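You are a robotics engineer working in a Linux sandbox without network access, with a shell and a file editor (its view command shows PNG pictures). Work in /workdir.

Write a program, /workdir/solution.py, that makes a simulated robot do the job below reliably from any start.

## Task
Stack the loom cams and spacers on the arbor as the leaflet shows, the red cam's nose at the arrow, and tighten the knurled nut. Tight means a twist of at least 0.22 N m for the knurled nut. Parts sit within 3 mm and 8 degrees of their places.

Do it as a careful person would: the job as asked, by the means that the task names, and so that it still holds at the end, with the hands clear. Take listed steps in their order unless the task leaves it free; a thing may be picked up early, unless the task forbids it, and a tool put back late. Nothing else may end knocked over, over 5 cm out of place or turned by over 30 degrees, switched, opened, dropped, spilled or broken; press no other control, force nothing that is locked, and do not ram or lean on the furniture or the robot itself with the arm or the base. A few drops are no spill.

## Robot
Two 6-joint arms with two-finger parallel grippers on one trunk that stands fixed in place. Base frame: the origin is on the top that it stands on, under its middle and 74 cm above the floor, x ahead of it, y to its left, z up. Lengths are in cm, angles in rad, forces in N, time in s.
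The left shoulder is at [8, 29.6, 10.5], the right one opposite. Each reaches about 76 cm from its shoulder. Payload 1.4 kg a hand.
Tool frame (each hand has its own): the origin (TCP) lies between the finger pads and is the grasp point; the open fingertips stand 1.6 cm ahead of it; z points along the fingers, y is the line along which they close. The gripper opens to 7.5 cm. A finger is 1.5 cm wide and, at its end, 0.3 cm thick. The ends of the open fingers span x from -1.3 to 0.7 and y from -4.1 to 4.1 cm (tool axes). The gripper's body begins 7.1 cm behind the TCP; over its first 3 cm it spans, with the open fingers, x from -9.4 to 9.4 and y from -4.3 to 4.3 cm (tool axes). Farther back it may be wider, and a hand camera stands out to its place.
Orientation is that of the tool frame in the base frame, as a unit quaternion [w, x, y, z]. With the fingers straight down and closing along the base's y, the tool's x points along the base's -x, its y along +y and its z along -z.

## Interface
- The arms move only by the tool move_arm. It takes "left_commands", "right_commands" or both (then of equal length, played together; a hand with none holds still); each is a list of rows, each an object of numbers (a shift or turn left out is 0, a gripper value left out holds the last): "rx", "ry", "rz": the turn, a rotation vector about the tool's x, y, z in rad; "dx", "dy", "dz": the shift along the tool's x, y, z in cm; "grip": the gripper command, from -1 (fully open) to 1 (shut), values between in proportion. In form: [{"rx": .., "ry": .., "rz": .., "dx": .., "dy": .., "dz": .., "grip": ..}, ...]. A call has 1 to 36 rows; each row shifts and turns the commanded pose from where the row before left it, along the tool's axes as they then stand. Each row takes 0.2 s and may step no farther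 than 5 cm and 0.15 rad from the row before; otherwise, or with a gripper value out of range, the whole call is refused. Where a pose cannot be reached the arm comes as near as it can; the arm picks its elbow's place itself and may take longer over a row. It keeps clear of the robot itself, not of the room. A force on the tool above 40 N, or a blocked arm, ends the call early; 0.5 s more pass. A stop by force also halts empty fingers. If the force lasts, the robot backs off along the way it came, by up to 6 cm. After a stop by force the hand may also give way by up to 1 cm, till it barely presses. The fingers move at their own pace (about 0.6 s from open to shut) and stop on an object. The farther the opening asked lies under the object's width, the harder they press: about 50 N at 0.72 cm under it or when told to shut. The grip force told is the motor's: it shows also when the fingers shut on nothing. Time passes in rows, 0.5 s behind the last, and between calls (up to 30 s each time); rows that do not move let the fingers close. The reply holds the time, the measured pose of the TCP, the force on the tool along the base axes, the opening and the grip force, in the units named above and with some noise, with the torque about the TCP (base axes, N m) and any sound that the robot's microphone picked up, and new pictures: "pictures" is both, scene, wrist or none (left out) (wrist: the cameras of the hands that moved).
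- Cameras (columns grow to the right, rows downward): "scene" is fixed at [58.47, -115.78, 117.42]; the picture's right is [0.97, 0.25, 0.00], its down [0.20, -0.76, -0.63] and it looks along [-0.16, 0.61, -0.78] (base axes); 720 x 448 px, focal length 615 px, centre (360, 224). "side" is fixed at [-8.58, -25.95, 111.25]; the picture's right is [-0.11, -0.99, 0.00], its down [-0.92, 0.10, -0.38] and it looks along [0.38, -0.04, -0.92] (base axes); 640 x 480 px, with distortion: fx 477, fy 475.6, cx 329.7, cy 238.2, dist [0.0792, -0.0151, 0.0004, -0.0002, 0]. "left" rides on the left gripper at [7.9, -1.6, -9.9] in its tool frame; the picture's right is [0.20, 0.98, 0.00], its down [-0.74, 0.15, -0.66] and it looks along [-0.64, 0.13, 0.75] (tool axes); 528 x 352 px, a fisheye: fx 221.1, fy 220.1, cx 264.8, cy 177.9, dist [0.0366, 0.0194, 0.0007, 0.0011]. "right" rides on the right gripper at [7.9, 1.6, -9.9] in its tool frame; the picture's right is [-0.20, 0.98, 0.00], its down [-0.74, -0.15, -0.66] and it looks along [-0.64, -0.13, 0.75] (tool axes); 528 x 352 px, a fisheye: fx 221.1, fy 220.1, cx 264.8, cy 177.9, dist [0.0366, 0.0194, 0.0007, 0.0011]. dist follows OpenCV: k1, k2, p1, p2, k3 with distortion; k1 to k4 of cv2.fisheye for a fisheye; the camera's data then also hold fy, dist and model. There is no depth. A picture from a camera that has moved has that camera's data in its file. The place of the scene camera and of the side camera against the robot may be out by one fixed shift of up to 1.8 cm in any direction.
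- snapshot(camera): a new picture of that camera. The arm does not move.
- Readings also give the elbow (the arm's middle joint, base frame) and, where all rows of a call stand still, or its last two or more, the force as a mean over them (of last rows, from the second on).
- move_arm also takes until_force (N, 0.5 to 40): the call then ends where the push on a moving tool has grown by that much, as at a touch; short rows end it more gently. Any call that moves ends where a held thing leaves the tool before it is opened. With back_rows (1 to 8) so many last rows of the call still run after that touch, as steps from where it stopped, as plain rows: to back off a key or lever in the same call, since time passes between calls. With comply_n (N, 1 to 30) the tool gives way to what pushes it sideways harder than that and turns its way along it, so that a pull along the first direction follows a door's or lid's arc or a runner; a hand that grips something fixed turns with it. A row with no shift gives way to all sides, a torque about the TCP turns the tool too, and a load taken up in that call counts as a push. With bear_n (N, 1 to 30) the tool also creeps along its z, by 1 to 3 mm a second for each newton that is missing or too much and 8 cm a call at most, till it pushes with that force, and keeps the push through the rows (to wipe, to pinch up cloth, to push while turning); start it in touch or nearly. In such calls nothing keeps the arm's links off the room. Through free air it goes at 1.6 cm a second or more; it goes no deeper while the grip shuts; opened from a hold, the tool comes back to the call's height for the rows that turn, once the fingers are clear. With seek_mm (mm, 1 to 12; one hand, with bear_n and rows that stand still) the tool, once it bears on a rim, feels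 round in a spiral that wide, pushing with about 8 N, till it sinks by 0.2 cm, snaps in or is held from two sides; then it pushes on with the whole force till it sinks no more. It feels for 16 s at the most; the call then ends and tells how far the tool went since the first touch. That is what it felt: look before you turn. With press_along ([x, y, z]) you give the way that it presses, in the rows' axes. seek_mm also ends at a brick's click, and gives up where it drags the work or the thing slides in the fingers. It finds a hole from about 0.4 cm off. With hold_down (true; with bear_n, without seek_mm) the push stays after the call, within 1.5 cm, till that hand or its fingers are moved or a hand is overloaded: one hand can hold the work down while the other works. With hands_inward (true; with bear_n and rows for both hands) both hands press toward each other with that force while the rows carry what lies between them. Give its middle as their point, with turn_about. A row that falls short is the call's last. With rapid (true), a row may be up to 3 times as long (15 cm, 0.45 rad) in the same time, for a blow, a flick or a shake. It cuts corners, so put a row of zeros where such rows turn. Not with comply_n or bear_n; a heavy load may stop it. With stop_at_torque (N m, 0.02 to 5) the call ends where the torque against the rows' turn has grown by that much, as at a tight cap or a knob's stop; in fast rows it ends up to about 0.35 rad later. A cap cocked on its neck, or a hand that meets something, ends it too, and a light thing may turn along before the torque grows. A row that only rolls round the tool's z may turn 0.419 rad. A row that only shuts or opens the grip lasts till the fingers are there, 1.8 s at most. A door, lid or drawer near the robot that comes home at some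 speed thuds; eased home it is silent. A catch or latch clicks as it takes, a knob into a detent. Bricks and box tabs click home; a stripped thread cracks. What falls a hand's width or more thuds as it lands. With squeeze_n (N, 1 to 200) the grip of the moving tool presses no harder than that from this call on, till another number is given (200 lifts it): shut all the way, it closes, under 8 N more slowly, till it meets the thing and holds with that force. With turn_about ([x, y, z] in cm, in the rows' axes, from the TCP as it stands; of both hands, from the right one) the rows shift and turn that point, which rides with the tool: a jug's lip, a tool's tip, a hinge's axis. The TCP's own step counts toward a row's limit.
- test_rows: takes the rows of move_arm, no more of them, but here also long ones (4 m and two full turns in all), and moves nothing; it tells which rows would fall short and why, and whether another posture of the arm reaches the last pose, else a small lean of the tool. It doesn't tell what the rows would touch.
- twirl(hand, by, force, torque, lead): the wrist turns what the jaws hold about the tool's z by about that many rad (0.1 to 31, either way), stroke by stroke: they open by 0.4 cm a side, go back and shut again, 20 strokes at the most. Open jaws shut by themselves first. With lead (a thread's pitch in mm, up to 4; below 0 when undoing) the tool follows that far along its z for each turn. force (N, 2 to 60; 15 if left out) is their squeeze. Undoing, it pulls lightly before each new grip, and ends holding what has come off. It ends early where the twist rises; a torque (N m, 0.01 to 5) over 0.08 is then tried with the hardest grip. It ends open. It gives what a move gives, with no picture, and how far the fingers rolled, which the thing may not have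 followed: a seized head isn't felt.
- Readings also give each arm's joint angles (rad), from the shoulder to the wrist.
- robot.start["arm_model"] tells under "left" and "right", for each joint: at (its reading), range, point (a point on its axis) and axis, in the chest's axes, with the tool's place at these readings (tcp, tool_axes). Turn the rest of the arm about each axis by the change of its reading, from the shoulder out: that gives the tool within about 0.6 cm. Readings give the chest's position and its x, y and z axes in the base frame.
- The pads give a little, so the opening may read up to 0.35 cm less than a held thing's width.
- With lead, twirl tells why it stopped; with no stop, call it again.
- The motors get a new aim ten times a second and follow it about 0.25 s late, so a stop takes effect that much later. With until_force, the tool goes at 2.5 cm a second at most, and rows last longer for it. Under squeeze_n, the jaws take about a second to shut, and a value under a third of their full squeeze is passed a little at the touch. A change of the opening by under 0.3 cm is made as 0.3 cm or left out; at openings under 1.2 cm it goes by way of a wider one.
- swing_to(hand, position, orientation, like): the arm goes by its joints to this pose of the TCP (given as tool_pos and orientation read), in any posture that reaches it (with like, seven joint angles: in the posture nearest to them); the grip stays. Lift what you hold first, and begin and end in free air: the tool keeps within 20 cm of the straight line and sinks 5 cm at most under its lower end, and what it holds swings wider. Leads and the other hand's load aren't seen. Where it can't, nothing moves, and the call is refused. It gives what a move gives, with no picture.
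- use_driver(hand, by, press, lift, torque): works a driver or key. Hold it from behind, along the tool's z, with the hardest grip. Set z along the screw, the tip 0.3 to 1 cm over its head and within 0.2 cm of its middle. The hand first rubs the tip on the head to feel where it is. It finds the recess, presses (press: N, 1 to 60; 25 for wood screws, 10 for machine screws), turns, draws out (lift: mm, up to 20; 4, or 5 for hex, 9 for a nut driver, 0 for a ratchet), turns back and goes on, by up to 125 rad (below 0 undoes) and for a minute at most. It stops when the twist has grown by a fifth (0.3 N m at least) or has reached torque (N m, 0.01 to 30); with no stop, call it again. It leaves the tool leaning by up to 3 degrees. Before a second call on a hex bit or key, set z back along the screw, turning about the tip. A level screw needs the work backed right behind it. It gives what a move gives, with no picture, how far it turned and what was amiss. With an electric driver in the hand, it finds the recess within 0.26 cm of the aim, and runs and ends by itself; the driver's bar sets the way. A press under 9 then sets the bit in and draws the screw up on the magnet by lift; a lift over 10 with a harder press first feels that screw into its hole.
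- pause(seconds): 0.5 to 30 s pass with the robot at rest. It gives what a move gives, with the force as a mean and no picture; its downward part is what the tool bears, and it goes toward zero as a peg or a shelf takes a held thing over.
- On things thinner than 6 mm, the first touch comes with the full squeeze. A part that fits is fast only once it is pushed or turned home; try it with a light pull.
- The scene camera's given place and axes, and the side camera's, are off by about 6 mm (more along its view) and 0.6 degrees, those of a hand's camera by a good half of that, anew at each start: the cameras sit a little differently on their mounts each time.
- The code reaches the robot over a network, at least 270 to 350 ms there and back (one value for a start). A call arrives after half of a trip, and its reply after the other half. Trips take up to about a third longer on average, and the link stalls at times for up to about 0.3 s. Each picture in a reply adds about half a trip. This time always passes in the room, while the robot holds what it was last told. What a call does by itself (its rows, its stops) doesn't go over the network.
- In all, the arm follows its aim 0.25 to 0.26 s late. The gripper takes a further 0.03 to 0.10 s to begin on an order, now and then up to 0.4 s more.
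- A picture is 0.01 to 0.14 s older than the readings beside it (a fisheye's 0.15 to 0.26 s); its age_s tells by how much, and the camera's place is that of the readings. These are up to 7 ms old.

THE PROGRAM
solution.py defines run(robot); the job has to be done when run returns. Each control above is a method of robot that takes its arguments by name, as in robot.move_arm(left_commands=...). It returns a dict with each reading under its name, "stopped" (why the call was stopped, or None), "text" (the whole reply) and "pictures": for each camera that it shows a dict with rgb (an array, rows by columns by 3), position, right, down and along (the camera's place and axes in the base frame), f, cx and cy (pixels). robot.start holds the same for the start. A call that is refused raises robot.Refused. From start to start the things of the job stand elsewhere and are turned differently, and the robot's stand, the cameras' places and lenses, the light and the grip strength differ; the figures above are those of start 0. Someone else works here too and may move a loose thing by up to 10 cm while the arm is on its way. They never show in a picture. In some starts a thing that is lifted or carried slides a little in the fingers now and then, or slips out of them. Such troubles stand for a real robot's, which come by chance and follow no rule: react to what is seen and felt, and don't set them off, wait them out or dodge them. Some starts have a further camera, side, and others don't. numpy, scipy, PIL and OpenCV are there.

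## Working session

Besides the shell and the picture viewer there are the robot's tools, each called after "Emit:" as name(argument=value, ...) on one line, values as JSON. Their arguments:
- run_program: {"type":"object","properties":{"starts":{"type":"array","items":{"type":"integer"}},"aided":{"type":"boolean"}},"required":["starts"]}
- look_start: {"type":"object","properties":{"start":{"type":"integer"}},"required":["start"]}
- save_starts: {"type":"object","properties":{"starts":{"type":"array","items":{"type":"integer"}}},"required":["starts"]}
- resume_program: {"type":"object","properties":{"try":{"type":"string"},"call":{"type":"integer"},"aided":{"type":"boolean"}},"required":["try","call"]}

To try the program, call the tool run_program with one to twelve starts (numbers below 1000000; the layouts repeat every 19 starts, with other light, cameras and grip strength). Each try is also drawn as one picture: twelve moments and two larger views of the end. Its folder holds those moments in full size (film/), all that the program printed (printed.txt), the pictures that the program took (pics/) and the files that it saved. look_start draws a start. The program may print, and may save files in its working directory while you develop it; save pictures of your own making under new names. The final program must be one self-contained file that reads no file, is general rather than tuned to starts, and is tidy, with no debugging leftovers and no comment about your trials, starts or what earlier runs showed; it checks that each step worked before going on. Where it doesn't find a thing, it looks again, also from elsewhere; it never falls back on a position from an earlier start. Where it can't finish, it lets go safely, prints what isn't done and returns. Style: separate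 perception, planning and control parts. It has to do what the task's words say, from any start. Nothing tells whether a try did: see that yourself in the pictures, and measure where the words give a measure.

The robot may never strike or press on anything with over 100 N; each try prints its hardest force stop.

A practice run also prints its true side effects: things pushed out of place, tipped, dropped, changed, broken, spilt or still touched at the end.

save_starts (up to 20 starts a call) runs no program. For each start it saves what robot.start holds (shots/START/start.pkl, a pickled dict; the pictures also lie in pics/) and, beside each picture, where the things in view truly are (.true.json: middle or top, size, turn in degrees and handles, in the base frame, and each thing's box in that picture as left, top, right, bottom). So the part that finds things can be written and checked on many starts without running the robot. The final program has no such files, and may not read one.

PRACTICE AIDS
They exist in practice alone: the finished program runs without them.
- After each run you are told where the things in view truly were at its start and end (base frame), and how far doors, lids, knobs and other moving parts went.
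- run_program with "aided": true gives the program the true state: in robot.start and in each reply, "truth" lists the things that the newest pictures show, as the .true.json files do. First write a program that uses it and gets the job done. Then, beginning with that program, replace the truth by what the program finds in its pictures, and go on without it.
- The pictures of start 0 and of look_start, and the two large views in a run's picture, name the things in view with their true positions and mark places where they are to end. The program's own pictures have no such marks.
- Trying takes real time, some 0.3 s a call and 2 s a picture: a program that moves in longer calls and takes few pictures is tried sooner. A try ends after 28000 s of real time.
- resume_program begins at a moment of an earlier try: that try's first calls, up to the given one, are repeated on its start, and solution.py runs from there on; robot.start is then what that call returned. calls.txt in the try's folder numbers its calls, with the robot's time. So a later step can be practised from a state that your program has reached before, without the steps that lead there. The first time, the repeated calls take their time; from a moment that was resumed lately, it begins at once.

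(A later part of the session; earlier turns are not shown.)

View /workdir/v/a.png

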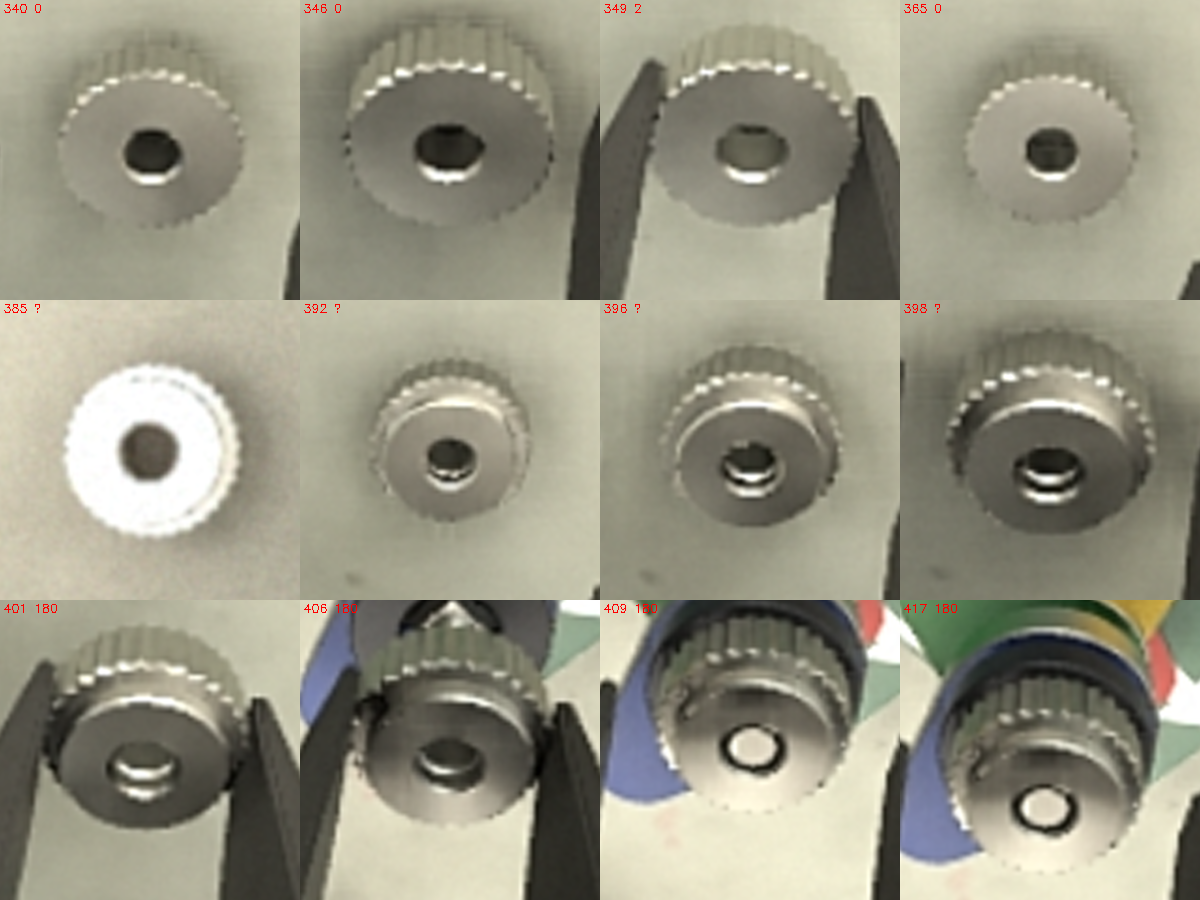

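```bash
cd /workdir; wc -l dev/src/*; cat dev/src/a_head.py dev/src/b_see.py
```

```text
  187 dev/src/a_head.py
  376 dev/src/b_see.py
  284 dev/src/c_kin.py
  226 dev/src/d_plan.py
  117 dev/src/e_ctl.py
  145 dev/src/f_job.py
  272 dev/src/g_job.py
 1607 total
"""Stack the loom cams and spacers on the arbor as the leaflet shows and tighten the knurled nut.

The file has three parts.  PERCEPTION finds the base plate, the leaflet and the loose parts by fitting their
outlines to the pictures.  PLANNING holds the arm kinematics, the obstacles and the choice of grasps and paths.
CONTROL drives the soft arms by feedback and works through the leaflet's steps, checking each of them.

Lengths are in cm and angles in rad.  A pose is a 4 x 4 matrix.  A part's frame lies in its underside, on its
bore's axis, with x towards a cam's nose.  The plate's frame lies on the table, under the arbor, with x along
the arrow.
"""
import copy
import itertools
from dataclasses import astuple, dataclass, field, replace

import cv2
import numpy as np
from scipy.ndimage import gaussian_filter1d, maximum_filter
from scipy.sparse.csgraph import dijkstra
from scipy.spatial import ConvexHull
from scipy.spatial.transform import Rotation

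DEG = np.pi / 180
HANDS = ("left", "right")


@dataclass(frozen=True)
class Kind:
    """A sort of part: radius of its round body, height, radius (or half width) of its bore."""
    name: str
    radius: float
    height: float
    bore: float
    is_cam: bool = False


RED, YELLOW, GREEN, BLUE = (Kind(f"{colour} cam", 2.3, 1.2, 0.82, True) for colour in ("red", "yellow", "green", "blue"))
SPACER = Kind("spacer", 1.7, 1.2, 1.08)
COLLAR = Kind("thrust collar", 2.1, 1.0, 1.07)
NUT = Kind("knurled nut", 1.75, 1.8, 0.5)
KINDS = (RED, YELLOW, GREEN, BLUE, SPACER, COLLAR, NUT)
NOSE_CENTRE, NOSE_RADIUS = 3.53, 1.15

# The leaflet's steps from the bottom up, with each cam's nose counted anticlockwise from the arrow.
STEPS = ((RED, 0), (SPACER, 0), (YELLOW, 90 * DEG), (SPACER, 0), (GREEN, 180 * DEG), (SPACER, 0),
         (BLUE, 270 * DEG), (COLLAR, 0), (NUT, 0))

PLATE_HALF, PLATE_TOP = (8.415, 5.43), 1.4
HUB_TOP, SHANK_HALF, SHANK_TOP, STUD_TOP = 3.0, 0.7, 12.2, 14.0
LEAFLET_HALF, LEAFLET_HEIGHT, LEAFLET_LEAN = (21, 9.65), 26.5, 30 * DEG
FINGERTIP, FULL_OPENING = 1.6, 7.5


class Trouble(Exception):
    """A step did not work out; the message says what was seen or felt."""


# ======================================================================================================================
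# Geometry
# ======================================================================================================================

def turn(axis, angle):
    """Rotation matrices about a coordinate axis (0, 1 or 2), for one angle or an array of them."""
    angle = np.asarray(angle, float)
    i, j = (axis + 1) % 3, (axis + 2) % 3
    matrix = np.zeros(angle.shape + (3, 3))
    matrix[..., axis, axis] = 1
    matrix[..., i, i] = matrix[..., j, j] = np.cos(angle)
    matrix[..., j, i] = np.sin(angle)
    matrix[..., i, j] = -np.sin(angle)
    return matrix


def make_pose(rotation, position):
    rotation = np.asarray(rotation, float)
    pose = np.zeros(rotation.shape[:-2] + (4, 4))
    pose[..., :3, :3], pose[..., :3, 3], pose[..., 3, 3] = rotation, position, 1
    return pose


def flat_pose(x, y, yaw=0.0, z=0.0):
    return make_pose(turn(2, yaw), (x, y, z))


def inverse(pose):
    return np.linalg.inv(pose)


def read_pose(readings, hand):
    w, x, y, z = readings[f"{hand}_orientation"]
    return make_pose(Rotation.from_quat([x, y, z, w]).as_matrix(), readings[f"{hand}_tool_pos"])


def transform(pose, points):
    return np.asarray(points, float) @ np.swapaxes(pose[..., :3, :3], -1, -2) + (
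        pose[..., None, :3, 3] if pose.ndim > 2 else pose[:3, 3])


def shifted(pose, offset):
    moved = pose.copy()
    moved[..., :3, 3] += offset
    return moved


def raised(pose, height):
    return shifted(pose, (0, 0, height))


def displaced(pose, twist):
    """The pose shifted by twist[:3] and turned about its own origin by twist[3:], both along the outer axes."""
    twist = np.asarray(twist, float)
    rotation = Rotation.from_rotvec(twist[..., 3:].reshape(-1, 3)).as_matrix().reshape(twist.shape[:-1] + (3, 3))
    return make_pose(rotation @ pose[..., :3, :3], pose[..., :3, 3] + twist[..., :3])


def twist_between(start, end):
    """The twist for which displaced(start, twist) is end."""
    rotation = Rotation.from_matrix(end[..., :3, :3] @ np.swapaxes(start[..., :3, :3], -1, -2))
    return np.concatenate([end[..., :3, 3] - start[..., :3, 3], rotation.as_rotvec()], -1)


def yaw_of(pose):
    return np.arctan2(pose[..., 1, 0], pose[..., 0, 0])


def tilt_of(pose):
    return np.arccos(np.clip(pose[..., 2, 2], -1, 1))


def wrap(angle):
    return (angle + np.pi) % (2 * np.pi) - np.pi


def length(vectors):
    return np.linalg.norm(vectors, axis=-1)


def gap(a, b):
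    """Distance between two poses as seen from above."""
    return length(a[..., :2, 3] - b[..., :2, 3])


def bearing(angle):
    angle = np.asarray(angle, float)
    return np.stack([np.cos(angle), np.sin(angle), 0 * angle], -1)


def arc(radius, z=0.0, centre=(0, 0), start=0.0, end=2 * np.pi, pieces=32):
    return radius * bearing(np.linspace(start, end, pieces + 1)) + (*centre, z)


def rectangle(left, right, front, back, z=0.0):
    return np.array([(right, front, z), (right, back, z), (left, back, z), (left, front, z), (right, front, z)])


def prism(foot, height):
    return np.vstack([foot, foot + (0, 0, height)])


def rod(start, end, radius):
    """Corner points round a rod with rounded ends."""
    start, axis = np.asarray(start, float), np.subtract(end, start)
    ring = arc(1.04 * radius, pieces=10)
    corners = np.vstack([prism(ring, length(axis)), prism(0.5 * ring - (0, 0, radius), length(axis) + 2 * radius)])
    return start + Rotation.align_vectors([axis], [(0, 0, 1)])[0].apply(corners)


class Solid:
    """The convex hull of some points, as an obstacle or as a thing that hides others."""

    def __init__(self, corners):
        planes = np.unique(ConvexHull(corners).equations.round(6), axis=0)
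        self.normals, self.offsets = planes[:, :3].T, planes[:, 3]
        self.low, self.high = np.min(corners, 0), np.max(corners, 0)

    def distance(self, points):
        """Never more than the true distance; negative inside."""
        return (points @ self.normals + self.offsets).max(-1)

    def hides(self, eye, points, margin):
        """Whether the solid, grown by the margin, lies between the eye and each point."""
        rays, middle = points - eye, (self.low + self.high) / 2 - eye
        slack = middle @ middle - (length(self.high - self.low) / 2 + margin) ** 2
        hidden = (rays @ middle) ** 2 > slack * np.einsum("...i,...i", rays, rays)
        height, rate = eye @ self.normals + self.offsets - margin, rays[hidden] @ self.normals + 1e-9
        shares = -height / rate
        hidden[hidden] = shares.max(-1, where=rate < 0, initial=0) < shares.min(-1, where=rate > 0, initial=1)
        return hidden


# ======================================================================================================================
# PERCEPTION
# ======================================================================================================================

class View:
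    """One picture, scaled so that the table is white, with its camera and the solids that hide parts of it."""
    GAMMA = 1.6

    def __init__(self, picture, pose, occluders, focus):
        self.lens, self.pose, self.on_hand = picture, pose, picture.get("model") == "fisheye"
        self.occluders = [solid for solid in occluders if solid.distance(self.eye) > 0.5]
        self.image = picture["rgb"].astype(np.float32)
        around = np.stack(np.meshgrid(*[np.arange(-24, 25, 3.0)] * 2, [0.0]), -1).reshape(-1, 3) + (*focus[:2], 0)
        table = around[self.sees(around)]
        white = np.median(self.colours(table) if len(table) > 20 else self.image.reshape(-1, 3), 0)
        self.image = (self.image / np.maximum(white, 1).astype(np.float32)) ** self.GAMMA

    @property
    def eye(self):
        return self.pose[:3, 3]

    @staticmethod
    def told_pose(picture):
        axes = np.array([picture["right"], picture["down"], picture["along"]]).T
        return make_pose(Rotation.from_matrix(axes).as_matrix(), picture["position"])

    def project(self, points):
        x, y, z = np.moveaxis((points - self.eye) @ self.pose[:3, :3], -1, 0)
        k = self.lens.get("dist")
        if self.on_hand:
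            out = np.hypot(x, y) + 1e-9
            angle = np.arctan2(out, z)
            scale = angle * np.polyval([*k[::-1], 1], angle ** 2) / out
            x, y = x * scale, y * scale
        else:
            x, y = x / np.maximum(z, 1e-3), y / np.maximum(z, 1e-3)
            if k is not None:
                r2 = np.minimum(x * x + y * y, 2)
                scale = np.polyval([k[4], k[1], k[0], 1], r2)
                x, y = (x * scale + 2 * k[2] * x * y + k[3] * (r2 + 2 * x * x),
                        y * scale + 2 * k[3] * x * y + k[2] * (r2 + 2 * y * y))
        return np.stack([self.lens["f"] * x + self.lens["cx"], self.lens.get("fy", self.lens["f"]) * y + self.lens["cy"]], -1)

    def frames(self, points):
        """Whether points lie inside the picture."""
        pixels, size = self.project(points), np.array(self.image.shape[1::-1])
        inside = ((pixels > 3) & (pixels < size - 4)).all(-1)
        if self.on_hand:
            inside &= length(pixels - size / 2) < size[0] / 2 - 10
        return inside

    def sees(self, points, margin=0.2):
        seen = self.frames(points)
        for solid in self.occluders:
            seen[seen] = ~solid.hides(self.eye, points[seen], margin)
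        return seen

    def behind(self, solids):
        """The same view with more things that hide others."""
        view = copy.copy(self)
        view.occluders = self.occluders + [solid for solid in solids if solid.distance(self.eye) > 0.5]
        return view

    def sample(self, pixels, image=None):
        image = self.image if image is None else image
        grid = np.clip(pixels, -9, 9999).astype(np.float32).reshape(len(pixels), -1, 2)
        values = cv2.remap(image, grid, None, cv2.INTER_LINEAR, borderMode=cv2.BORDER_REPLICATE)
        return values.reshape(pixels.shape[:-1] + image.shape[2:])

    def colours(self, points):
        return self.sample(self.project(points))

    def pixels_per_cm(self, point):
        return self.lens["f"] / length(point - self.eye)


@dataclass
class Outline:
    """Points on a thing's edges.  Going along an edge, the side that has more of the contrast lies to the left."""
    points: np.ndarray
    tangents: np.ndarray
    contrasts: np.ndarray  # weights of red, green and blue; zeros where any change of colour counts
    walls: np.ndarray  # depth of the wall under a point: where it faces the camera, its foot is the edge

    @classmethod
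    def along(cls, corners, contrast=(0, 0, 0), wall=0.0, spacing=0.35):
        points, tangents = [], []
        for start, step in zip(np.asarray(corners, float), np.diff(corners, axis=0)):
            count = max(1, int(length(step) / spacing))
            points += [start + step * (i + 1) / (count + 1) for i in range(count)]
            tangents += [step / length(step)] * count
        return cls(np.array(points), np.array(tangents), np.tile(contrast, (len(points), 1)), np.full(len(points), wall))

    def __add__(self, other):
        return Outline(*map(np.concatenate, zip(astuple(self), astuple(other))))

    def colourless(self):
        return replace(self, contrasts=0 * self.contrasts)

    def seen_from(self, eye):
        facing = (np.cross(self.tangents, (0, 0, 1)) * (eye - self.points)).sum(1) > 0
        return self.points - np.outer(facing * self.walls, (0, 0, 1))


@dataclass
class Fit:
    """A fitted pose, the share of the outline that is in sight, and the share of that which lies on edges."""
    pose: np.ndarray
    in_sight: float
    support: float
    covariance: np.ndarray


def find_edges(view, points, tangents, contrasts, reach):
    """For each outline point, the best edge across it within so many pixels: its pixel, normal and strength."""
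    pixels = view.project(points)
    along = view.project(points + 0.01 * tangents) - pixels
    along /= length(along)[:, None] + 1e-12
    across = along[:, ::-1] * (-1, 1)
    steps = np.arange(-reach - 3, reach + 3.1, 0.5)
    line = pixels[:, None] + steps[:, None] * across[:, None]
    profile = np.mean([view.sample(line + side * along[:, None]) for side in (-1, 0, 1)], 0)
    slope = -2 * gaussian_filter1d(profile, 1.6, axis=1, order=1)
    strength = np.where(contrasts.any(1)[:, None], (slope * contrasts[:, None]).sum(2), length(slope) / 1.7)
    before, here, after = strength[:, :-2], strength[:, 1:-1], strength[:, 2:]
    steps = steps[1:-1]
    peaks = np.where((here >= before) & (here >= after) & (abs(steps) <= reach + 0.5), here, 0)
    best = np.arange(len(points)), (peaks * np.exp(-0.5 * (steps / reach) ** 2)).argmax(1)
    bend = np.minimum(before[best] - 2 * here[best] + after[best], -1e-6)
    offset = steps[best[1]] + 0.25 * np.clip((before[best] - after[best]) / bend, -2, 2)
    return pixels + offset[:, None] * across, across, peaks[best]


def doubts(*spreads):
    """The covariance of independent errors."""
    return np.diag(np.square(spreads))


def fit_outline(view, outline, guess, doubt, reach=8.0, start=None):
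    """Moves an outline onto the picture's edges.  doubt is the guess's covariance, as a twist in its own axes."""
    nudges, prior = np.vstack([np.zeros(6), 1e-4 * np.eye(6)]), np.linalg.inv(doubt)
    twist = np.zeros(6) if start is None else twist_between(np.eye(4), inverse(guess) @ start)
    for width in [*np.geomspace(max(reach, 2.5), 2, 3 + int(reach / 4)), 2]:
        pose = guess @ displaced(np.eye(4), twist)
        local = outline.seen_from(transform(inverse(pose), view.eye))
        points = transform(pose, local)
        seen = view.sees(points)
        edges, across, strength = find_edges(view, points, outline.tangents @ pose[:3, :3].T, outline.contrasts, width)
        used = seen & (strength > 0.02)
        if used.sum() < 6:
            return Fit(guess, seen.mean(), 0.0, doubt)
        for _ in range(3):
            pixels = view.project(transform(guess @ displaced(np.eye(4), twist + nudges), local[used]))
            misses = ((pixels - edges[used]) * across[used]).sum(-1)
            slopes = (misses[1:] - misses[0]) / 1e-4
            weights = np.minimum(strength[used] / 0.06, 1) / ((width / 3) ** 2 + 2 * misses[0] ** 2)
            information = (slopes * weights) @ slopes.T + prior
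            twist -= np.linalg.solve(information, (slopes * weights) @ misses[0] + prior @ twist)
    support = (abs(misses[0]) < 1.0).sum() / seen.sum()
    return Fit(guess @ displaced(np.eye(4), twist), seen.mean(), support, np.linalg.inv(information))


DARK, PALE, TEAL = (-0.33, -0.33, -0.33), (0.6, 0.1, 0.3), (-1.6, 1.3, 0.3)
TINTS = {RED: (1, -0.5, -0.5), YELLOW: (0.5, 0.5, -1), GREEN: (-0.5, 1, -0.5), BLUE: (-0.5, -0.5, 1),
         SPACER: (0.2, 0, -2), COLLAR: DARK, NUT: (0, 0, 0)}


def rim(kind, z=0.0, inset=0.0):
    """A part's outer edge, anticlockwise."""
    if not kind.is_cam:
        return arc(kind.radius - inset, z)
    flank = np.arccos((kind.radius - NOSE_RADIUS) / NOSE_CENTRE)
    back = arc(kind.radius - inset, z, start=flank, end=2 * np.pi - flank, pieces=28)
    return np.vstack([back, arc(NOSE_RADIUS - inset, z, (NOSE_CENTRE, 0), -flank, flank, 10), back[:1]])


def part_outline(kind):
    top, bore, tint = kind.height, kind.bore, TINTS[kind]
    if kind.is_cam:
        return (Outline.along(rim(kind, top, 0.05), tint)
                + Outline.along(rectangle(-bore, bore, -bore, bore, top)[::-1], tint))
    if kind is NUT:
        return Outline.along(rim(kind, top, 0.03)) + Outline.along(arc(bore, top, pieces=20), DARK)
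    return Outline.along(rim(kind, top, 0.02), tint, top) + Outline.along(arc(bore, top, pieces=20))


def plate_outline():
    """The plate's edge, label, arrow, flange and bolts."""
    (x, y), z = PLATE_HALF, PLATE_TOP
    arrow = [(4.87, -0.5), (6.18, -0.5), (6.18, -1.41), (7.92, 0), (6.18, 1.41), (6.18, 0.5), (4.87, 0.5), (4.87, -0.5)]
    outline = (Outline.along(rectangle(-x, x, -y, y, z - 0.16), TEAL, spacing=0.5)
               + Outline.along(rectangle(-3.515, 3.515, -5.3, -3.59, z)[:4], PALE)
               + Outline.along([(*corner, z) for corner in arrow], PALE)
               + Outline.along(arc(2.565, 1.92), PALE))
    for bolt in itertools.product((-7, 7), (-4, 4)):
        outline += Outline.along(arc(0.5, 1.73, bolt, pieces=10), PALE)
    return outline


def arbor_outline():
    """The shank's edges and the top of the stud."""
    outline = Outline.along(arc(0.4, STUD_TOP, pieces=14))
    for corner in itertools.product((-SHANK_HALF, SHANK_HALF), repeat=2):
        outline += Outline.along([(*corner, HUB_TOP + 0.4), (*corner, SHANK_TOP - 0.5)], spacing=0.7)
    return outline


def finger_outline():
    """The edges of the open fingers as a hand's camera sees them, in the tool's frame."""
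    edge = np.array([(-4.16, 3.75, -4.0), (-0.52, 3.75, 1.23), (0.7, 3.9, 1.6), (0.8, 4.15, -0.2), (0.95, 4.33, -1.94),
                     (1.27, 5.38, -5.3)])
    return Outline.along(edge[::-1], DARK) + Outline.along(edge * (1, -1, 1), DARK)


OUTLINES = {kind: part_outline(kind) for kind in KINDS}
PLATE_OUTLINE, ARBOR_OUTLINE, FINGER_OUTLINE = plate_outline(), arbor_outline(), finger_outline()


def fit_part(view, kind, guess, doubt, reach, start=None):
    """Fits a part's outline.  The metal parts mirror what is round them, so in the end any edge counts for them."""
    fit = fit_outline(view, OUTLINES[kind], guess, doubt, reach, start)
    return fit if kind.is_cam else fit_outline(view, OUTLINES[kind].colourless(), guess, doubt, 3, fit.pose)


class TopView:
    """A square of a level plane, cut from a picture and seen from straight above."""

    def __init__(self, view, centre, half_size, z, cell):
        self.cell, steps = cell, np.arange(-half_size, half_size, cell)
        self.points = np.stack(np.meshgrid(centre[0] + steps, centre[1] + steps, [z]), -1)[:, :, 0]
        image = np.where(view.frames(self.points)[..., None], view.colours(self.points), np.float32(1))
        self.hue, saturation, value = cv2.split(cv2.cvtColor(image, cv2.COLOR_RGB2HSV))
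        self.saturation, self.brightness = saturation * value / (value + 0.06), image.mean(2)

    def tinted(self, hue, tolerance, saturation):
        """How far each cell has this hue, from 0 to 1."""
        off = abs((self.hue - hue + 180) % 360 - 180)
        return np.clip((tolerance - off) / 6, 0, 1) * np.clip(1.6 * self.saturation / saturation - 0.6, 0, 1)

    def mean_over(self, values, figure, without=None):
        """The mean of the values over a convex figure set down at each cell, leaving out a figure within it."""
        half = int(abs(figure[:, :2]).max() / self.cell) + 2
        kernel = np.zeros((2 * half + 1,) * 2, np.uint8)
        for corners, ink in ((figure, 255), (without, 0)):
            if corners is not None:
                cv2.fillConvexPoly(kernel, np.int32(np.round(16 * (corners[:, :2] / self.cell + half))), ink, shift=4)
        return cv2.filter2D(values, -1, np.float32(kernel) / kernel.sum())

    def ring(self, values, inner, outer):
        return self.mean_over(values, arc(outer), arc(inner) if inner else None)

    def peaks(self, scores, least, apart):
        """The cells of the local maxima, highest first."""
        tops = np.argwhere((scores >= maximum_filter(scores, int(2 * apart / self.cell) + 1)) & (scores > least))
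        return sorted(map(tuple, tops), key=lambda cell: -scores[cell])


def find_plate(view):
    """The best fit of the base plate's outline at the places that are coloured and shaped like it, or None."""
    top = TopView(view, (20, 0), 60, PLATE_TOP, 0.5)
    teal = top.tinted(158, 28, 0.3)
    face = rectangle(-PLATE_HALF[0], PLATE_HALF[0], -PLATE_HALF[1], PLATE_HALF[1])
    yaws = np.arange(0, np.pi, 6 * DEG)
    scores = np.array([top.mean_over(teal, face @ spin.T) - top.mean_over(teal, 1.4 * face @ spin.T, face @ spin.T)
                       for spin in turn(2, yaws)])
    doubt = doubts(1.5, 1.5, 1.0, 0.06, 0.06, 0.15) if view.on_hand else doubts(1.5, 1.5, 1e-3, 1e-4, 1e-4, 0.15)
    fits = []
    for cell in top.peaks(scores.max(0), 0.15, 4)[:3]:
        point, yaw = top.points[cell], yaws[scores[:, cell[0], cell[1]].argmax()]
        fits += [fit_outline(view, PLATE_OUTLINE, flat_pose(*point[:2], yaw + half_turn), doubt,
                             1.2 * view.pixels_per_cm(point)) for half_turn in (0, np.pi)]
    return max(fits, key=lambda fit: fit.support * fit.in_sight ** 0.5, default=None)


# How dark the leaflet's print is, in squares of 2 cm.
LEAFLET_PRINT = np.array([list(row) for row in """
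    011111111100000000000 101112000110001200000 001001000110001200011 056420032010320003200 276760344224542034420
    002430123134444202310 200034000230003400032 001100041000110003100 104300243101430015310 344310234114430023410
    322144100221210122210 101011000100630265561 006500032006763387772 014400033016675387782 244311343111232232231
    """.split()], float)


def find_leaflet(view, guess, search):
    """The leaflet's pose within so many cm and rad of the guess, and how well its print matches there."""
    across, up = (grid.ravel() for grid in np.meshgrid(np.arange(-20, 21, 2.0), np.arange(29.4, 0, -2.0)))
    sheet = np.stack([across, up * np.sin(LEAFLET_LEAN) - LEAFLET_HALF[1], up * np.cos(LEAFLET_LEAN)], -1)
    darkness = -cv2.GaussianBlur(view.image.mean(2) ** (1 / view.GAMMA), (0, 0), 0.6 * view.pixels_per_cm(guess[:3, 3]))
    steps = np.array([2, 2, 4 * DEG])
    for _ in range(3):
        x, y, yaw = np.meshgrid(*[np.arange(-most, most + step / 2, step) for most, step in zip(search, steps)])
        poses = guess @ make_pose(turn(2, yaw.ravel()), np.c_[x.ravel(), y.ravel(), 0 * x.ravel()])
        points = transform(poses, sheet)
        seen = view.sees(points)
        pair = [np.where(seen, values - (values * seen).sum(1, keepdims=True) / (seen.sum(1, keepdims=True) + 1e-9), 0)
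                for values in (view.sample(view.project(points), darkness), LEAFLET_PRINT.ravel())]
        scores = (pair[0] * pair[1]).sum(1) / (length(pair[0]) * length(pair[1]) + 1e-9) * seen.mean(1) ** 0.4
        guess, search, steps = poses[scores.argmax()], steps, steps / 2
    return guess, scores.max()


@dataclass(eq=False)
class Part:
    """A loose part as a camera saw it, with a measure from 0 to 1 of how sure that is."""
    kind: Kind
    pose: np.ndarray
    certainty: float = 1.0
    seen_closely: bool = False

    @property
    def trust(self):
        return self.certainty * (2 if self.seen_closely else 1)

    def discs(self):
        """The middles of its round body and of a cam's nose."""
        return transform(self.pose, [(0, 0, 0), (NOSE_CENTRE * self.kind.is_cam, 0, 0)])[:, :2]

    def overlaps(self, other):
        return length(self.discs()[:, None] - other.discs()).min() < 2.0


CLOSE_RANGE = 30
HUES = {RED: (-2, 22), YELLOW: (54, 24), GREEN: (137, 17), BLUE: (230, 22), SPACER: (38, 26)}


def likeness(top, kind):
    """How much the cells of a top view look like the middle of such a part."""
    if kind is NUT:
        face, bore = top.ring(top.brightness, 0.9, 1.4), top.ring(top.brightness, 0, 0.3)
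        darkest = -maximum_filter(-cv2.blur(top.brightness, (3, 3)), footprint=ring_cells(0.9, 1.3, top.cell))
        return (darkest - bore) / face * np.clip(2 - top.ring(top.saturation, 0.7, 1.5) / 0.16, 0, 1)
    if kind is COLLAR:
        face, table = top.ring(top.brightness, 1.1, 2.1), top.ring(top.brightness, 2.7, 3.4)
        return (1 - face / table) * np.clip(2 - top.ring(top.saturation, 1.1, 2.1) / 0.2, 0, 1)
    tinted = top.tinted(*HUES[kind], 0.5)
    return (top.ring(tinted, 1.15, kind.radius) - top.ring(tinted, kind.radius + 0.6, kind.radius + 1.2)
            - 0.3 * top.ring(tinted, 0, 0.6))


def ring_cells(inner, outer, cell):
    steps = np.arange(-int(outer / cell), int(outer / cell) + 1) * cell
    return (np.hypot(*np.meshgrid(steps, steps)) >= inner) & (np.hypot(*np.meshgrid(steps, steps)) <= outer)


def nose_direction(top, kind, cell):
    yaws = np.arange(0, 2 * np.pi, 10 * DEG)
    nose = cv2.blur(top.tinted(*HUES[kind], 0.5), (int(1.6 / top.cell) | 1,) * 2)
    columns, rows = np.int32(np.round(NOSE_CENTRE / top.cell * bearing(yaws)[:, :2] + cell[::-1])).clip(0, len(nose) - 1).T
    return yaws[nose[rows, columns].argmax()]


def find_parts(view, centre, half_size, resting_height):
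    """The loose parts in a square of the table.  resting_height gives NaN for places where none can lie."""
    top, found = TopView(view, centre, half_size, 1.2, 0.2), []
    doubt = doubts(0.6, 0.6, 0.25, 0.02, 0.02, 0.3) if view.on_hand else doubts(0.6, 0.6, 1e-3, 1e-4, 1e-4, 0.3)
    for kind in KINDS:
        scores, tries = likeness(top, kind), 0
        for cell in top.peaks(scores, 0.15, 1.5):
            ray = top.points[cell] - view.eye
            z = resting_height(top.points[cell])
            middle = view.eye + ray * (z + kind.height - view.eye[2]) / ray[2]
            if np.isnan(z) or -ray[2] < 0.3 * length(ray) or not view.sees(middle[None])[0]:
                continue
            guess = flat_pose(*middle[:2], nose_direction(top, kind, cell) if kind.is_cam else 0, z)
            fit = fit_outline(view, OUTLINES[kind], guess, doubt, 0.6 * view.pixels_per_cm(middle))
            found.append(Part(kind, fit.pose, min(scores[cell], 1) * fit.support * fit.in_sight ** 0.5,
                              view.on_hand and length(middle - view.eye) < CLOSE_RANGE))
            tries += 1
            if tries == 6:
                break
    kept = []
    for part in sorted(found, key=lambda part: -part.certainty * (1.5 if part.kind.is_cam else 1)):
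        if part.certainty > 0.2 and not any(part.overlaps(other) for other in kept):
            kept.append(part)
    return kept
```

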